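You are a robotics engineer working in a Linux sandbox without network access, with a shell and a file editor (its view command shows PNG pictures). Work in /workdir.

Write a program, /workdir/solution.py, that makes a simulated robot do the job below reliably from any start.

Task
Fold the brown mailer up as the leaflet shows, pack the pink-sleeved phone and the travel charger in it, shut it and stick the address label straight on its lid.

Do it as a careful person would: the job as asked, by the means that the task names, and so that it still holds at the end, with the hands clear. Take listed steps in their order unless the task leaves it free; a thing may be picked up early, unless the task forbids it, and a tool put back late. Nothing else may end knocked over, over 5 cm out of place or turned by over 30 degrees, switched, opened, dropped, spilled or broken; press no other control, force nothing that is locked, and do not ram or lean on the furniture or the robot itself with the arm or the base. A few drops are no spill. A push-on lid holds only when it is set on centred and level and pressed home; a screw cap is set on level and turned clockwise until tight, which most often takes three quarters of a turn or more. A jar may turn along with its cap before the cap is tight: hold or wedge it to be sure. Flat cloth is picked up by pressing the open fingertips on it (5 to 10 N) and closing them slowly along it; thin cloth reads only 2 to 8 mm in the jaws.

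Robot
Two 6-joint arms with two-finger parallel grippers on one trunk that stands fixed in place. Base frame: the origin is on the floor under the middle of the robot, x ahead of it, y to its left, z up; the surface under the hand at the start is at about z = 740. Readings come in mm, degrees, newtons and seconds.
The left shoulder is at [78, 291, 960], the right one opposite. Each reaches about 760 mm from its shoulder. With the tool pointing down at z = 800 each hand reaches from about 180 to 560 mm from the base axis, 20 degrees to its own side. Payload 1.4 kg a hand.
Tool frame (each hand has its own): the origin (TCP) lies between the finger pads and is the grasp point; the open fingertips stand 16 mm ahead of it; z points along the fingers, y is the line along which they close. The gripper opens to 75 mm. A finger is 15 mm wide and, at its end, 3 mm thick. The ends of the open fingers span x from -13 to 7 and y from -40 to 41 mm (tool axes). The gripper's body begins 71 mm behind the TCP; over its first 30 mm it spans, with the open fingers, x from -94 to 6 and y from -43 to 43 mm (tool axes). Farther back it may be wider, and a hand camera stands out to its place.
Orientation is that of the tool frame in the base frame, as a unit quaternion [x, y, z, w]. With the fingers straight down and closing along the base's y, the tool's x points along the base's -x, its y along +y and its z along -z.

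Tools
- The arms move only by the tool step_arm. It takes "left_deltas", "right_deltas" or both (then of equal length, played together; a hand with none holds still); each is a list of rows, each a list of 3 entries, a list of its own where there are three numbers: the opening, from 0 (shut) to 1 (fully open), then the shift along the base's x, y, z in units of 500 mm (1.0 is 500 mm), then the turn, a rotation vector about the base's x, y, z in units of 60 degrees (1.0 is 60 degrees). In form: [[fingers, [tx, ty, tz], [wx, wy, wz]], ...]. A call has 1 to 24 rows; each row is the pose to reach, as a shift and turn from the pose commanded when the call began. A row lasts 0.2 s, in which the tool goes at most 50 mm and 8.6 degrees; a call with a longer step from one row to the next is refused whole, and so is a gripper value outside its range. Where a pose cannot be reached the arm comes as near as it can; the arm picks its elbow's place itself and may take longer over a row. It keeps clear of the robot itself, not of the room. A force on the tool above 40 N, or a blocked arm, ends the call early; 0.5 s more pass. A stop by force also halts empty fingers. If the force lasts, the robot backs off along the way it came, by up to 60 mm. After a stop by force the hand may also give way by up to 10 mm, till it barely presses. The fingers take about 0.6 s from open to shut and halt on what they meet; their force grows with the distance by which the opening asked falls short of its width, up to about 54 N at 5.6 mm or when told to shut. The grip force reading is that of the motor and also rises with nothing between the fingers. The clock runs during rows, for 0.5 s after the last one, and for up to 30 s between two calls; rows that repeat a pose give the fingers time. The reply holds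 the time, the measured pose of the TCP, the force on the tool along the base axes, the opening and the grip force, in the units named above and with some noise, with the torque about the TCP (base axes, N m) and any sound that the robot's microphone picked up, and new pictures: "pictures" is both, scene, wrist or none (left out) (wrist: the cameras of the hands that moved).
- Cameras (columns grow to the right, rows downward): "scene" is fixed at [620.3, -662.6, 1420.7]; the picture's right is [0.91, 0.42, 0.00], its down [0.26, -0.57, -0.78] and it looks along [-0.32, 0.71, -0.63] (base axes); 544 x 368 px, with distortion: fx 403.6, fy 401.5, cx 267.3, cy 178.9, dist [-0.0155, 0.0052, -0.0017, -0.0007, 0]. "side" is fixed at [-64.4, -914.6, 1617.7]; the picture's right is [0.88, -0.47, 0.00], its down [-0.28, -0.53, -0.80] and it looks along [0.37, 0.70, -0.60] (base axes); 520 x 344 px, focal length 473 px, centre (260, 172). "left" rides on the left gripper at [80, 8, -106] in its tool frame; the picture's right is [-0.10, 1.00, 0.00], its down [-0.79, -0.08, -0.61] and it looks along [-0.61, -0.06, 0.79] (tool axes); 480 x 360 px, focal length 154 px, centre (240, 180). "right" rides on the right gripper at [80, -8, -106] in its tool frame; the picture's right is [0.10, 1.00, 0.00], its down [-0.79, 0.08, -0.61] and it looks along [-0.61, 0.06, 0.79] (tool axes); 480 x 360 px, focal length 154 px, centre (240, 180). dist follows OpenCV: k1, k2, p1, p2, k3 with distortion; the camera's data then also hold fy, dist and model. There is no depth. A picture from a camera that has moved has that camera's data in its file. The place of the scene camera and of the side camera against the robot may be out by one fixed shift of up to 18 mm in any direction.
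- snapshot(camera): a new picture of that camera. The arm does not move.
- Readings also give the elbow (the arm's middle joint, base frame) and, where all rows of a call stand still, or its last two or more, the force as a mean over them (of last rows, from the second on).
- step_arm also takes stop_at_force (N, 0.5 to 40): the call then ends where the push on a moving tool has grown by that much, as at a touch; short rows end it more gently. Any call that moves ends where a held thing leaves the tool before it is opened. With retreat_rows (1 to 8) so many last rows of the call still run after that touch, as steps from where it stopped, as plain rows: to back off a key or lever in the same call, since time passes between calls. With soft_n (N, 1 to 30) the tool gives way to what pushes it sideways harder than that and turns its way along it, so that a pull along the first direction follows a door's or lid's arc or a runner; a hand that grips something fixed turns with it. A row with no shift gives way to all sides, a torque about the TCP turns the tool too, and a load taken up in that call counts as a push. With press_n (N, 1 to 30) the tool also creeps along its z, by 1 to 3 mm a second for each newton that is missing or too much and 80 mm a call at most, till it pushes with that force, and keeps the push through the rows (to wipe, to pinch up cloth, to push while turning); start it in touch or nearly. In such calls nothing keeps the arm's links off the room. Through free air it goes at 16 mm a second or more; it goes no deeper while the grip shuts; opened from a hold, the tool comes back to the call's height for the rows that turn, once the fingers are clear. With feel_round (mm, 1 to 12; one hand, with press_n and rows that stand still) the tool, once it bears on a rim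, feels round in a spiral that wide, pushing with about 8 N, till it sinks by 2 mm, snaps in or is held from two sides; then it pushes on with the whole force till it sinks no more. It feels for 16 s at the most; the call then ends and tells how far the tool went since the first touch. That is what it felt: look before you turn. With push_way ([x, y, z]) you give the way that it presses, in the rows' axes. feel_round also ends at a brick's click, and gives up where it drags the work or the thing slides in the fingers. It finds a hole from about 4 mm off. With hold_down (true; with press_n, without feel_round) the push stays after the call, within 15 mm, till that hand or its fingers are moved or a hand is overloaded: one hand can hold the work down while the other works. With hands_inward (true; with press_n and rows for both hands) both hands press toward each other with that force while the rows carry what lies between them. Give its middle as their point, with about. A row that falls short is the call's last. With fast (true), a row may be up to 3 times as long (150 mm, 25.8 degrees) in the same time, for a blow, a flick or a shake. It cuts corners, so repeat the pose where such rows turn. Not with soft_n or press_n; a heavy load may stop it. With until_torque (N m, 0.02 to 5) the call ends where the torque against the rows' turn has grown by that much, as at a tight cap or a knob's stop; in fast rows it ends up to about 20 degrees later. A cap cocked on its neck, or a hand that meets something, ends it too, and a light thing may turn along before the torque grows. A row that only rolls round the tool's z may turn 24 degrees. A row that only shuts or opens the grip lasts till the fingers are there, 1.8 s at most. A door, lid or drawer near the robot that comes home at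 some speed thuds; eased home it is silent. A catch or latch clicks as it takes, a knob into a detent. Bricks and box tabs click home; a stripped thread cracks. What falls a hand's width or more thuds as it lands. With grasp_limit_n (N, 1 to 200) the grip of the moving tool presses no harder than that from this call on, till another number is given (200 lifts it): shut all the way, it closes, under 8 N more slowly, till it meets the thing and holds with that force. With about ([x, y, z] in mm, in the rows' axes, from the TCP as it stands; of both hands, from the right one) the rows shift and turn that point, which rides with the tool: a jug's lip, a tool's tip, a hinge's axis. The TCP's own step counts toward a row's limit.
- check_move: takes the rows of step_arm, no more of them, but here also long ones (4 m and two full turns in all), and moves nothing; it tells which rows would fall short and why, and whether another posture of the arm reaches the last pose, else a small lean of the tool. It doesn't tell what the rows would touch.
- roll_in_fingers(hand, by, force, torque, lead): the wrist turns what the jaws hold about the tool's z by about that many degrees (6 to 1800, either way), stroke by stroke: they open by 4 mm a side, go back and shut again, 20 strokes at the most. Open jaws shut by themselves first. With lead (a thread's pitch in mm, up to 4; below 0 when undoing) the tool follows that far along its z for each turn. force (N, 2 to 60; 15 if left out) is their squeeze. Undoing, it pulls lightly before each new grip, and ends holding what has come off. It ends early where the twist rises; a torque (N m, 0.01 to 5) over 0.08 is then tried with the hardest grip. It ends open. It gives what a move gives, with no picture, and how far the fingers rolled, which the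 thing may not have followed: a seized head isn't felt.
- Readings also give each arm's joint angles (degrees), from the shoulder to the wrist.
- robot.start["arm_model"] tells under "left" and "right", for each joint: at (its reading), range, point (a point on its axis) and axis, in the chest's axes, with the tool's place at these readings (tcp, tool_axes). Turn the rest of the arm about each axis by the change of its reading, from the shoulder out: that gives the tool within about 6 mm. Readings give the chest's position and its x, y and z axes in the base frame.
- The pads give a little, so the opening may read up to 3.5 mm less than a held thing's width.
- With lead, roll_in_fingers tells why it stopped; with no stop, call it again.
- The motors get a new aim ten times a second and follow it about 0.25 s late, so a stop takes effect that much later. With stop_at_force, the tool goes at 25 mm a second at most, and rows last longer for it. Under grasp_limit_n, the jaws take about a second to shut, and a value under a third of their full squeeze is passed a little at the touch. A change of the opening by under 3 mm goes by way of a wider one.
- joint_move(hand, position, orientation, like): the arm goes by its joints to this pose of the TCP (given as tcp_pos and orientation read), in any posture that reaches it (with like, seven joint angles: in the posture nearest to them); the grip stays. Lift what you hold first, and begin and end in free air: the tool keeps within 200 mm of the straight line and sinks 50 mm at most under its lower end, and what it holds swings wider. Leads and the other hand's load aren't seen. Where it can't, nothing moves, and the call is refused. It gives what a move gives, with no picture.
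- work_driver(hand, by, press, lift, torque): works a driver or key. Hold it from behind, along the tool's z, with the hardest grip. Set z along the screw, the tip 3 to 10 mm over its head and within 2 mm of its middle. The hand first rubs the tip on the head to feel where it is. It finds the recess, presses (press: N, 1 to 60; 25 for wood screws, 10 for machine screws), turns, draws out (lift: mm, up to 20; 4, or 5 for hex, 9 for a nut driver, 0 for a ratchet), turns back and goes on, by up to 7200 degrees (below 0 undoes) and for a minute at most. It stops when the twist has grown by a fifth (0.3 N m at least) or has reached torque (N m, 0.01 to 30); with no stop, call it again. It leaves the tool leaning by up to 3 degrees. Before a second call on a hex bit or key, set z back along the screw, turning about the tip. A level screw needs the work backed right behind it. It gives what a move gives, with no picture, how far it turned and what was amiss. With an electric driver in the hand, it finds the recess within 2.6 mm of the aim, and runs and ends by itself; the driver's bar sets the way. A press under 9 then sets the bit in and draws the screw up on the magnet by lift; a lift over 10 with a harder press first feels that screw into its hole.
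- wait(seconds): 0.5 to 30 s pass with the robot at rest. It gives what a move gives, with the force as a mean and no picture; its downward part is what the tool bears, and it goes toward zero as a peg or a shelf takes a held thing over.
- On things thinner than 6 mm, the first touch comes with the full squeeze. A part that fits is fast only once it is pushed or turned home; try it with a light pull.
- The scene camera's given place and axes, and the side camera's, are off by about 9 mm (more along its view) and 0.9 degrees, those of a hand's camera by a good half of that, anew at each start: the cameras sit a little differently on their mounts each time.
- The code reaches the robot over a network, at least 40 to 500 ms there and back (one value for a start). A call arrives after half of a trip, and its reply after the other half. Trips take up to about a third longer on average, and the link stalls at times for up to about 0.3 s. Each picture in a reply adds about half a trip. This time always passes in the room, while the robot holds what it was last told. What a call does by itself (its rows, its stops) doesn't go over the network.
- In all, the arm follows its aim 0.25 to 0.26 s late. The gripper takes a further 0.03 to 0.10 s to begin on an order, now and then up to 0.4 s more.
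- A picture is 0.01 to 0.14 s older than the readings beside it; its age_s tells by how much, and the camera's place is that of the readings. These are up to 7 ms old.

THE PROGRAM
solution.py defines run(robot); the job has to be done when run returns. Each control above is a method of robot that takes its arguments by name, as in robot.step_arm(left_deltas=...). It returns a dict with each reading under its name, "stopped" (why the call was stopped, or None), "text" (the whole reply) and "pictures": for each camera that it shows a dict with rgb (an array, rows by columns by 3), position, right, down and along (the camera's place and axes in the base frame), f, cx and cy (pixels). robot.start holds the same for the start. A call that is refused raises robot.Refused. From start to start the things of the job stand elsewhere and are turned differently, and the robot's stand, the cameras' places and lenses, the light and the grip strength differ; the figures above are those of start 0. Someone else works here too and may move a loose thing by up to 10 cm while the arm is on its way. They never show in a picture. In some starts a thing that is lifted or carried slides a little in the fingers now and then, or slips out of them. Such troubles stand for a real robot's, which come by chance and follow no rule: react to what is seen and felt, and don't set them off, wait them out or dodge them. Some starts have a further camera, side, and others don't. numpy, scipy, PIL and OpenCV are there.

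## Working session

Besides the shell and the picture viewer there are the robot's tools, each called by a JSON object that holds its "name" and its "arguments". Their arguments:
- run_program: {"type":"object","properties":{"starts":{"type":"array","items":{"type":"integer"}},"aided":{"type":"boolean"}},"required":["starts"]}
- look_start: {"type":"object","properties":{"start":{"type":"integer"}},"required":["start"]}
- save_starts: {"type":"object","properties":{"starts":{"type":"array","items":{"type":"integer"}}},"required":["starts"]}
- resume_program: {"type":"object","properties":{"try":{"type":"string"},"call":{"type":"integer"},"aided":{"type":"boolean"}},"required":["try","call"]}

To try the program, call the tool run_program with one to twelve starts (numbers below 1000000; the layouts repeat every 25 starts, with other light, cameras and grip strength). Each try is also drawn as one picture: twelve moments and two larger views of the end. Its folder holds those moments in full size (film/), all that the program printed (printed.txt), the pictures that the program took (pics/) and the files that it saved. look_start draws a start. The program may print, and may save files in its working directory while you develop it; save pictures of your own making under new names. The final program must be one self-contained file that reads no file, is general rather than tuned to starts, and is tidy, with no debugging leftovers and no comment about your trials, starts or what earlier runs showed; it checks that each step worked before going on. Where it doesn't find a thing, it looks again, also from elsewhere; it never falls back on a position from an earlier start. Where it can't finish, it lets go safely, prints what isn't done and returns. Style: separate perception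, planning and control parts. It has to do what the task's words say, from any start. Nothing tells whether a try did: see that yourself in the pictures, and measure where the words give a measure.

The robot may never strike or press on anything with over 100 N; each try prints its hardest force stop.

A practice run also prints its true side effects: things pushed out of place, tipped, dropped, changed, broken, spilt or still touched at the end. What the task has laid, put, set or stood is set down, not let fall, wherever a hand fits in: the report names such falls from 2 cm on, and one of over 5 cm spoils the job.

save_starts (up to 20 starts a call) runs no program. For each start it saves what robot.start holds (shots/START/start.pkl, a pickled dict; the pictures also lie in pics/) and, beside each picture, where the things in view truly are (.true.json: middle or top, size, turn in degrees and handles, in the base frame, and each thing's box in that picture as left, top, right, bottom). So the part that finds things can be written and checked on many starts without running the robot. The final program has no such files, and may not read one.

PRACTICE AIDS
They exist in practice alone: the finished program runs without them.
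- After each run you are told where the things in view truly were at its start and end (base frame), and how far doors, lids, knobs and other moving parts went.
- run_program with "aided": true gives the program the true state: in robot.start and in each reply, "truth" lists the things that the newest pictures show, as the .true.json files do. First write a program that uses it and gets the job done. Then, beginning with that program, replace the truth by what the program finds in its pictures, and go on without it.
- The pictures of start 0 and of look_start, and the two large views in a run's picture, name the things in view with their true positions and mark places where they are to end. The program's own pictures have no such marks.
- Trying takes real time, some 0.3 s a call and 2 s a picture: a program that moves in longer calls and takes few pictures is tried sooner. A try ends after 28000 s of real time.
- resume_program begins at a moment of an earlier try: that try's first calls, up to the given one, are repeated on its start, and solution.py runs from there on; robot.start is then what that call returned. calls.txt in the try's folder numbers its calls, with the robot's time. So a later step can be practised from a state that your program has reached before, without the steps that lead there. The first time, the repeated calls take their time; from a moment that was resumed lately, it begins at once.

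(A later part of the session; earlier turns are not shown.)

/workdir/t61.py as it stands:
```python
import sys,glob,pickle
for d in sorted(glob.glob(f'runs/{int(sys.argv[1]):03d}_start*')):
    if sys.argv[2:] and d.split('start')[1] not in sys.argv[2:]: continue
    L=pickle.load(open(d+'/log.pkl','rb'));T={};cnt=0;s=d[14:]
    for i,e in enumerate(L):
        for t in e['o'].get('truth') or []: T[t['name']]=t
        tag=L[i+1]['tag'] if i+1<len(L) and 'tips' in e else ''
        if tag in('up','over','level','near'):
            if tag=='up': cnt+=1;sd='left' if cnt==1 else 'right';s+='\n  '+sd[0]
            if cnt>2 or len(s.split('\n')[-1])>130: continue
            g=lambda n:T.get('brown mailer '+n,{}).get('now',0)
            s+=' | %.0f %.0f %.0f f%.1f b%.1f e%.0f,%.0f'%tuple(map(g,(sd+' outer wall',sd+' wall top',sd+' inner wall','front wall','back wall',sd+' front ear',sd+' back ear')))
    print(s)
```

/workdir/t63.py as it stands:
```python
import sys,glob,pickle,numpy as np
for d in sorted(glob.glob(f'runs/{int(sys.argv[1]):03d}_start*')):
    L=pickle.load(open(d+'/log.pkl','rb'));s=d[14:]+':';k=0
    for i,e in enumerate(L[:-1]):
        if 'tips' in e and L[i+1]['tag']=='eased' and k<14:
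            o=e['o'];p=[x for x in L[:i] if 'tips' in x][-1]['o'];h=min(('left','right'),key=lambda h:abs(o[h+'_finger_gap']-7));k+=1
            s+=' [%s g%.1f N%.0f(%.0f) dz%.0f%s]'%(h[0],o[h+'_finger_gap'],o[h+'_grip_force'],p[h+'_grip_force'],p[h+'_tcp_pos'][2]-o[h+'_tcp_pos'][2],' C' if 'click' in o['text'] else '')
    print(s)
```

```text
truly, at the start (base frame, mm): brown mailer middle [480.0, -20.0, 741.0], turned -150.0 degrees; pink-sleeved phone middle [393.0, 413.0, 748.0], turned -150.0 degrees; brown mailer inside top [482.0, -23.0, 743.0], turned -150.0 degrees; travel charger middle [509.0, 222.0, 749.0], turned -32.0 degrees; address label middle [356.0, -456.0, 815.0], turned -62.0 degrees; brown mailer right inner wall middle [315.0, -117.0, 741.0], turned to 0.0 degrees (shut 90.0, open 0.0); brown mailer right wall top middle [343.0, -101.0, 741.0], turned to 0.0 degrees (shut 90.0, open 0.0); brown mailer right front ear middle [334.0, -8.0, 741.0], turned to -0.0 degrees (shut 90.0, open 0.0); brown mailer right outer wall middle [370.0, -84.0, 741.0], turned to -0.0 degrees (shut 90.0, open 0.0); brown mailer front wall middle [437.0, 54.0, 741.0], turned to 0.0 degrees (shut 90.0, open 0.0); brown mailer right back ear middle [420.0, -153.0, 741.0], turned to 0.0 degrees (shut 90.0, open 0.0); brown mailer left front ear middle [541.0, 113.0, 741.0], turned to -0.0 degrees (shut 90.0, open 0.0); brown mailer right lid wing middle [473.0, -222.0, 741.0], turned to 0.0 degrees (shut 90.0, open 0.0); brown mailer back wall middle [524.0, -94.0, 741.0], turned to -0.0 degrees (shut 90.0, open 0.0); brown mailer lid middle [566.0, -166.0, 741.0], turned to -0.0 degrees (shut 90.0, open 0.0); brown mailer left outer wall middle [590.0, 45.0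, 741.0], turned to -0.0 degrees (shut 90.0, open 0.0)
truly, at the end (base frame, mm): brown mailer middle [407.0, 26.0, 741.0], turned -64.0 degrees; pink-sleeved phone middle [404.0, 27.0, 751.0], turned 116.0 degrees; brown mailer inside top [411.0, 27.0, 743.0], turned -64.0 degrees; travel charger middle [404.0, 29.0, 769.0], turned -64.0 degrees; address label middle [418.0, 7.0, 799.0], turned -64.0 degrees; brown mailer left wall top middle [365.0, 111.0, 800.0], turned to 84.6 degrees (shut 90.0, open 0.0); brown mailer left back ear middle [393.0, 125.0, 769.0], turned to 89.5 degrees (shut 90.0, open 0.0); brown mailer right front ear middle [421.0, -74.0, 770.0], turned to 89.5 degrees (shut 90.0, open 0.0); brown mailer right wall top middle [450.0, -60.0, 800.0], turned to 84.3 degrees (shut 90.0, open 0.0); brown mailer left outer wall middle [364.0, 114.0, 771.0], turned to 89.5 degrees (shut 90.0, open 0.0); brown mailer left inner wall middle [367.0, 108.0, 772.0], turned to 94.6 degrees (shut 90.0, open 0.0); brown mailer left lid wing middle [369.0, 103.0, 776.0], turned to 91.0 degrees (shut 90.0, open 0.0); brown mailer left front ear middle [336.0, 97.0, 770.0], turned to 89.5 degrees (shut 90.0, open 0.0); brown mailer right outer wall middle [451.0, -63.0, 771.0], turned to 89.5 degrees (shut 90.0, open 0.0); brown mailer right lid wing middle [446.0, -52.0, 776.0], turned to 91.4 degrees (shut 90.0, open 0.0); brown mailer right inner wall middle [448.0, -56.0, 772.0], turned to 94.9 degrees (shut 90.0, open 0.0)
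truly, parts that move: brown mailer right inner wall turns from 90 (shut) to 0 (open) degrees: 0 at the start, 0 to 111.2 on the way, 94.9 at the end; brown mailer right wall top turns from 90 (shut) to 0 (open) degrees: 0 at the start, 0 to 98.3 on the way, 84.3 at the end; brown mailer right front ear turns from 90 (shut) to 0 (open) degrees: -0 at the start, -61.6 to 172 on the way, 89.5 at the end; brown mailer right outer wall turns from 90 (shut) to 0 (open) degrees: -0 at the start, -4.7 to 90.4 on the way, 89.5 at the end; brown mailer front wall turns from 90 (shut) to 0 (open) degrees: 0 at the start, -0.1 to 156.1 on the way, 89.1 at the end; brown mailer right back ear turns from 90 (shut) to 0 (open) degrees: 0 at the start, -34 to 172 on the way, 89.5 at the end; brown mailer left front ear turns from 90 (shut) to 0 (open) degrees: -0 at the start, -61.6 to 172 on the way, 89.5 at the end; brown mailer right lid wing turns from 90 (shut) to 0 (open) degrees: 0 at the start, -2.2 to 172 on the way, 91.4 at the end
calls 475 real 1195

start 12: the program ran to its end; ended at 1127 s after 474 calls; force stops 0; side effects: none; picture: runs/081_start12/film.png
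truly, at the start (base frame, mm): brown mailer middle [508.0, -56.0, 741.0], turned 87.0 degrees; pink-sleeved phone middle [363.0, 241.0, 748.0], turned 168.0 degrees; brown mailer inside top [504.0, -56.0, 743.0], turned 87.0 degrees; travel charger middle [424.0, 139.0, 749.0], turned 139.0 degrees; address label middle [352.0, -476.0, 815.0], turned -102.0 degrees; brown mailer left lid wing middle [333.0, -156.0, 741.0], turned to 0.0 degrees (shut 90.0, open 0.0); brown mailer left back ear middle [419.0, -172.0, 741.0], turned to 0.0 degrees (shut 90.0, open 0.0); brown mailer lid middle [339.0, -48.0, 741.0], turned to -0.0 degrees (shut 90.0, open 0.0); brown mailer right lid wing middle [343.0, 60.0, 741.0], turned to 0.0 degrees (shut 90.0, open 0.0); brown mailer back wall middle [423.0, -52.0, 741.0], turned to -0.0 degrees (shut 90.0, open 0.0); brown mailer left outer wall middle [502.0, -183.0, 741.0], turned to -0.0 degrees (shut 90.0, open 0.0); brown mailer left wall top middle [501.0, -216.0, 741.0], turned to 0.0 degrees (shut 90.0, open 0.0); brown mailer left inner wall middle [499.0, -247.0, 741.0], turned to 0.0 degrees (shut 90.0, open 0.0); brown mailer tuck flap middle [259.0, -44.0, 741.0], turned to -0.0 degrees (shut 90.0, open 0.0); brown mailer right back ear middle [430.0, 68.0, 741.0], turned to 0.0 degrees (shut 90.0, open 0.0); brown mailer right wall top middle [516.0, 104.0, 741.0], turned to 0.0 degrees (shut 90.0, open 0.0)
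truly, at the end (base frame, mm): brown mailer middle [411.0, -9.0, 741.0], turned -93.0 degrees; pink-sleeved phone middle [450.0, 383.0, 749.0], turned 74.0 degrees; brown mailer inside top [415.0, -10.0, 743.0], turned -93.0 degrees; travel charger middle [362.0, 395.0, 749.0], turned -135.0 degrees; address label middle [352.0, -476.0, 815.0], turned -102.0 degrees; brown mailer left wall top middle [418.0, 124.0, 791.0], turned to 40.2 degrees (shut 90.0, open 0.0); brown mailer right lid wing middle [473.0, -121.0, 855.0], turned to -0.2 degrees (shut 90.0, open 0.0); brown mailer left inner wall middle [417.0, 97.0, 803.0], turned to 68.9 degrees (shut 90.0, open 0.0); brown mailer left lid wing middle [485.0, 95.0, 855.0], turned to 0.5 degrees (shut 90.0, open 0.0); brown mailer right inner wall middle [400.0, -201.0, 743.0], turned to 0.7 degrees (shut 90.0, open 0.0); brown mailer right wall top middle [402.0, -169.0, 742.0], turned to 0.7 degrees (shut 90.0, open 0.0); brown mailer left outer wall middle [417.0, 107.0, 765.0], turned to 52.0 degrees (shut 90.0, open 0.0); brown mailer left front ear middle [382.0, 88.0, 772.0], turned to 88.8 degrees (shut 90.0, open 0.0); brown mailer right front ear middle [371.0, -103.0, 772.0], turned to 88.2 degrees (shut 90.0, open 0.0); brown mailer right outer wall middle [404.0, -137.0, 742.0], turned to 0.6 degrees (shut 90.0, open 0.0); brown mailer right back ear middle [440.0, -106.0, 772.0], turned to 90.2 degrees (shut 90.0, open 0.0)
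truly, parts that move: brown mailer left lid wing turns from 90 (shut) to 0 (open) degrees: 0 at the start, 0 to 0.8 on the way, 0.5 at the end; brown mailer left back ear turns from 90 (shut) to 0 (open) degrees: 0 at the start, -30.5 to 172 on the way, 88.8 at the end; brown mailer lid turns from 90 (shut) to 0 (open) degrees: -0 at the start, -1.2 to 6.5 on the way, 0.3 at the end; brown mailer right lid wing turns from 90 (shut) to 0 (open) degrees: 0 at the start, -4.2 to 14.4 on the way, -0.2 at the end; brown mailer back wall turns from 90 (shut) to 0 (open) degrees: -0 at the start, -0 to 149.7 on the way, 84 at the end; brown mailer left outer wall turns from 90 (shut) to 0 (open) degrees: -0 at the start, -0.2 to 90.4 on the way, 52 at the end; brown mailer left wall top turns from 90 (shut) to 0 (open) degrees: 0 at the start, 0 to 75.6 on the way, 40.2 at the end; brown mailer left inner wall turns from 90 (shut) to 0 (open) degrees: 0 at the start, 0 to 115.3 on the way, 68.9 at the end
trying again: the side flap slips off the finger
could not fold the side walls: the card did not stay folded in 2 tries
could not fold the side walls: the card did not stay folded in 2 tries
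Traceback run:2410 experiment:2418 steps:2398 AssertionError()
calls 474 real 1102
```

```bash
cd /workdir; python3 t61.py 81 0 6 12 3 23 24; python3 t63.py 81; grep -h "^FIT" runs/081_start{6,12}/log.txt | cut -c1-170 | head -40
```

```text
0
  l | 78 8 7 f85.0 b83.2 e88,90 | 90 18 13 f84.9 b83.2 e90,90 | 90 82 13 f84.9 b83.4 e90,90 | 89 97 58 f85.7 b85.7 e89,89
  r | 78 7 6 f85.3 b85.8 e89,89 | 90 20 13 f85.3 b85.8 e90,89 | 90 86 11 f85.3 b85.8 e90,90 | 90 98 61 f85.7 b85.8 e90,90 | 90 44 117 f85.6 b85.7 e90,90
12
  l | 77 8 7 f79.9 b86.7 e90,90 | 90 18 13 f79.9 b86.7 e90,90 | 90 58 36 f80.5 b86.7 e92,90 | 90 76 83 f82.1 b86.6 e93,91 | 88 59 99 f83.9 b85.0 e89,89
23
  l | 78 8 7 f85.0 b85.5 e88,90 | 90 19 13 f85.0 b85.5 e90,90 | 90 87 11 f85.0 b85.5 e90,90 | 90 98 57 f85.8 b86.0 e90,90
  r | 78 8 7 f85.7 b85.9 e90,90 | 90 19 13 f85.7 b85.9 e90,90 | 90 85 12 f85.7 b85.9 e90,90 | 90 98 56 f85.8 b85.9 e90,90
24
  l | 79 7 6 f88.2 b84.1 e89,90 | 90 23 13 f88.2 b84.1 e90,90 | 90 86 11 f88.2 b84.1 e90,90 | 89 96 60 f88.1 b85.5 e89,89
  r | 78 8 7 f88.0 b85.8 e88,90 | 90 22 13 f88.0 b85.8 e90,90 | 90 85 11 f88.0 b85.8 e90,90 | 90 99 58 f88.0 b85.8 e91,91
3
  l | 77 8 7 f84.6 b83.9 e89,90 | 90 21 13 f84.6 b83.9 e90,90 | 90 85 12 f84.6 b83.9 e90,90 | 90 94 63 f85.0 b85.0 e90,90
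  r | 77 8 7 f84.6 b85.0 e88,89 | 90 18 13 f84.6 b85.0 e90,89 | 90 83 12 f84.6 b85.0 e90,90 | 90 94 64 f85.1 b85.0 e90,90
6
  l | 80 7 6 f79.0 b86.1 e90,90 | 90 23 13 f79.0 b86.1 e90,91 | 91 72 24 f80.2 b85.9 e97,94 | 90 68 88 f81.1 b85.8 e92,94 | 89 60 101 f82.5 b84.8 e90,90
0: [l g9.4 N9(7) dz22 C] [r g8.5 N34(3) dz-2] [r g8.9 N29(28) dz4] [r g8.6 N28(28) dz4] [r g8.5 N27(27) dz4] [r g9.3 N10(9) dz18] [r g9.2 N16(8) dz11] [r g8.8 N21(21) dz3] [r g8.4 N26(25) dz4]
1: [l g8.8 N34(16) dz22 C] [r g9.3 N10(9) dz25 C]
10: [l g9.3 N9(9) dz24 C] [r g8.7 N26(25) dz5 C]
11: [l g9.3 N12(11) dz19 C] [r g8.8 N31(1) dz-1] [r g8.9 N36(12) dz5] [r g9.4 N12(11) dz22 C]
12: [l g8.8 N28(28) dz8] [l g8.9 N20(19) dz9] [l g9.2 N20(19) dz9] [l g8.8 N26(26) dz8] [l g9.1 N9(9) dz24] [l g8.6 N27(26) dz8] [l g9.2 N19(17) dz9] [l g8.4 N27(27) dz8] [l g8.7 N30(30) dz7] [l g8.4 N28(27) dz7] [l g8.9 N21(20) dz8] [l g8.6 N26(26) dz8]
23: [l g9.2 N12(11) dz20 C] [r g8.6 N35(1) dz-2] [r g8.5 N24(24) dz5] [r g9.2 N9(9) dz25 C]
24: [l g9.6 N11(8) dz20 C] [r g9.4 N15(9) dz21 C]
3: [l g9.2 N9(9) dz24 C] [r g8.6 N40(3) dz-2] [r g9.2 N14(12) dz23 C]
4: [l g9.3 N8(8) dz25 C] [r g8.6 N32(2) dz-2] [r g8.7 N28(26) dz8 C]
6: [l g8.8 N27(26) dz5] [l g8.8 N25(25) dz6] [l g8.5 N28(28) dz5] [l g8.5 N26(26) dz6] [l g8.5 N32(3) dz-1] [l g8.6 N27(27) dz4] [l g8.9 N31(1) dz-12] [l g8.6 N33(0) dz-15]
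7: [l g8.6 N30(8) dz10 C] [r g9.1 N25(23) dz6 C]
9: [l g9.1 N11(10) dz22 C] [r g9.1 N10(9) dz25 C]
FIT#76 [450.4 -53.3 7.2] in464 sh0.99 fo0.71 d[10.4 -1.3 0.2]
FIT#90 [401.4 -29.8 -61.2] in497 sh0.98 fo0.75 d[11.4 0.2 0.8]
FIT#105 [405.9 -10.9 -81.7] in433 sh0.98 fo0.66 d[11.9 0.1 0.3]
FIT#147 [411. -12.6 -79.5] in506 sh0.97 fo0.69 d[12. 0.4 0.5] rfe=-19(-18)
FIT#154 [387.3 -10.2 -99.9] in512 sh0.96 fo0.73 d[11.3 -0.2 0.1]
FIT#207 [ 386.7 -8.9 -100.1] in564 sh0.93 fo0.75 d[11.7 1.1 -0.1]
FIT#214 [396.8 -9.7 -90.6] in553 sh0.92 fo0.73 d[12.8 0.3 0.4]
FIT#225 [397.2 -9.8 -89.9] in556 sh0.95 fo0.73 d[12.2 -0.8 0.1]
FIT#236 [397.1 -11.3 -91.2] in550 sh0.93 fo0.74 d[12.1 -0.3 -0.2]
FIT#247 [397.7 -11.5 -91. ] in569 sh0.94 fo0.79 d[11.7 -0.5 -0. ]
FIT#258 [398.1 -11.9 -91.1] in537 sh0.91 fo0.75 d[12.1 -0.9 -0.1]
FIT#300 [398.4 -11. -91.1] in513 sh0.90 fo0.71 d[12.4 -0. -0.1] fw=84(79)
FIT#336 [399.5 -9.2 -90.9] in521 sh0.91 fo0.74 d[12.5 -0.2 0.1] low=55(52) lwt=46(40) liw=64(69)
FIT#348 [398. -7.8 -90.8] in499 sh0.91 fo0.71 d[11. 1.2 0.2] low=56(52) lwt=46(40) liw=64(69)
FIT#370 [400.1 -8.3 -90.9] in515 sh0.90 fo0.74 d[12.1 -1.3 0.1] low=55(52) lwt=46(40) liw=64(70)
FIT#389 [408.5 5.7 -85.9] in19 sh0.41 fo0.03 d[ 69.5 -114.3 22.1] fw=86(82) low=22(45) lwt=0(8) liw=0(82) rfe=89(85) row=0(4)
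FIT#394 [315.1 257.3 82.4] in50 sh0.52 fo0.11 d[-24.9 -42.7 190.4] low=15(45) lwt=46(9) liw=64(82) rfe=89(85) row=0(4)
FIT#400 [ 355.9 279.7 -112.3] in352 sh0.69 fo0.47 d[12.9 -3.3 -0.3] bw=77(80) lwt=46(9) liw=10(71) rfe=90(85) row=0(4)
FIT#413 [ 354.7 282.3 -112.1] in302 sh0.64 fo0.42 d[11.7 -0.7 -0.1] bw=77(80) low=46(48) lwt=46(9) liw=64(71) rfe=90(85) row=0(4)
FIT#416 [ 354.7 281.9 -112.2] in294 sh0.62 fo0.41 d[11.7 -1.1 -0.2] bw=77(80) low=45(48) lwt=46(9) liw=64(71) rfe=90(85) row=0(4)
FIT#419 [ 354.6 281.9 -112.2] in303 sh0.65 fo0.43 d[11.6 -1.1 -0.2] bw=77(80) low=45(48) lwt=46(9) liw=64(71) rfe=90(85) row=0(4)
FIT#90 [470.9 -55.7 24.6] in449 sh0.98 fo0.69 d[-9.1 5.3 0.6]
FIT#106 [399. -28.4 -54.5] in36 sh0.43 fo0.06 d[ 26. -38.4 -23.5]
FIT#111 [363.1 15.4 -30.5] in442 sh1.00 fo0.70 d[-9.9 5.4 0.5]
FIT#146 [408.5 7.6 -75.7] in30 sh0.34 fo0.05 d[ 12.5 17.6 -28.7]
FIT#149 [386.2 -5.1 -46.9] in492 sh0.99 fo0.75 d[-9.8 4.9 0.1]
FIT#164 [402.3 -9.3 -81. ] in433 sh0.99 fo0.66 d[-9.7 5.7 -0. ]
FIT#205 [404.6 -9. -80.4] in480 sh0.95 fo0.66 d[-8.4 5. 0.6]
FIT#212 [ 387.2 -8.6 -100.1] in514 sh0.96 fo0.73 d[-8.8 5.4 -0.1]
FIT#268 [ 385.6 -7.6 -100.4] in525 sh0.92 fo0.74 d[-9.4 5.4 -0.4] rbe=-7(-6)
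FIT#275 [398.2 -9.9 -90.1] in528 sh0.97 fo0.72 d[-8.8 5.1 -0.1]
FIT#286 [399.8 -9.3 -90.5] in531 sh0.98 fo0.73 d[-8.2 5.7 0.5]
FIT#297 [399. -11. -92.] in528 sh0.98 fo0.74 d[-9. 5. -0.]
FIT#308 [399.6 -10.6 -92. ] in560 sh0.97 fo0.78 d[-8.4 5.4 -0. ]
FIT#319 [399.9 -11.1 -92. ] in556 sh0.95 fo0.79 d[-8.1 5.9 0. ]
FIT#361 [399.7 -11.5 -92.2] in529 sh0.93 fo0.72 d[-8.3 5.5 -0.2]
FIT#400 [401.2 -6.8 -92.2] in514 sh0.92 fo0.73 d[-7.8 6.2 -0.2] low=57(52) lwt=46(40) liw=64(69)
FIT#412 [400.1 -5.8 -92.3] in507 sh0.94 fo0.72 d[-8.9 7.2 -0.3] low=58(52) lwt=46(40) liw=64(69)
FIT#437 [401.6 -5.3 -92.6] in514 sh0.93 fo0.72 d[-8.4 5.7 0.4] low=57(52) lwt=46(40) liw=64(69)
FIT#462 [402.2 -3.4 -92.9] in511 sh0.94 fo0.73 d[-8.8 5.6 0.1] low=57(52) lwt=46(40) liw=64(69)
```

```bash
cd /workdir && wc -l src/*
```

```text
    98 src/00_head.py
   127 src/10_model.py
   405 src/20_see.py
   319 src/30_arm.py
   220 src/40_plan.py
   104 src/45_route.py
   184 src/50_bench.py
   569 src/55_moves.py
   293 src/60_job.py
    68 src/ctl0.py
    94 src/dev.py
    13 src/e1.py
    17 src/e2.py
    16 src/e3.py
    17 src/e4.py
    25 src/e5.py
    21 src/e6.py
    16 src/x1.py
    21 src/x10.py
    15 src/x11.py
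    24 src/x12.py
    15 src/x13.py
    16 src/x14.py
     8 src/x15.py
     5 src/x16.py
     3 src/x17.py
    11 src/x18.py
     6 src/x19.py
    15 src/x2.py
    10 src/x20.py
    26 src/x21.py
     6 src/x22.py
     4 src/x23.py
    14 src/x24.py
    20 src/x25.py
     2 src/x26.py
    12 src/x3.py
     2 src/x30.py
     2 src/x31.py
     8 src/x32.py
     3 src/x33.py
     7 src/x34.py
     3 src/x35.py
    25 src/x36.py
     6 src/x37.py
     4 src/x38.py
    26 src/x39.py
    17 src/x4.py
    19 src/x5.py
     9 src/x6.py
    20 src/x7.py
    21 src/x8.py
    19 src/x9.py
  3030 total
```

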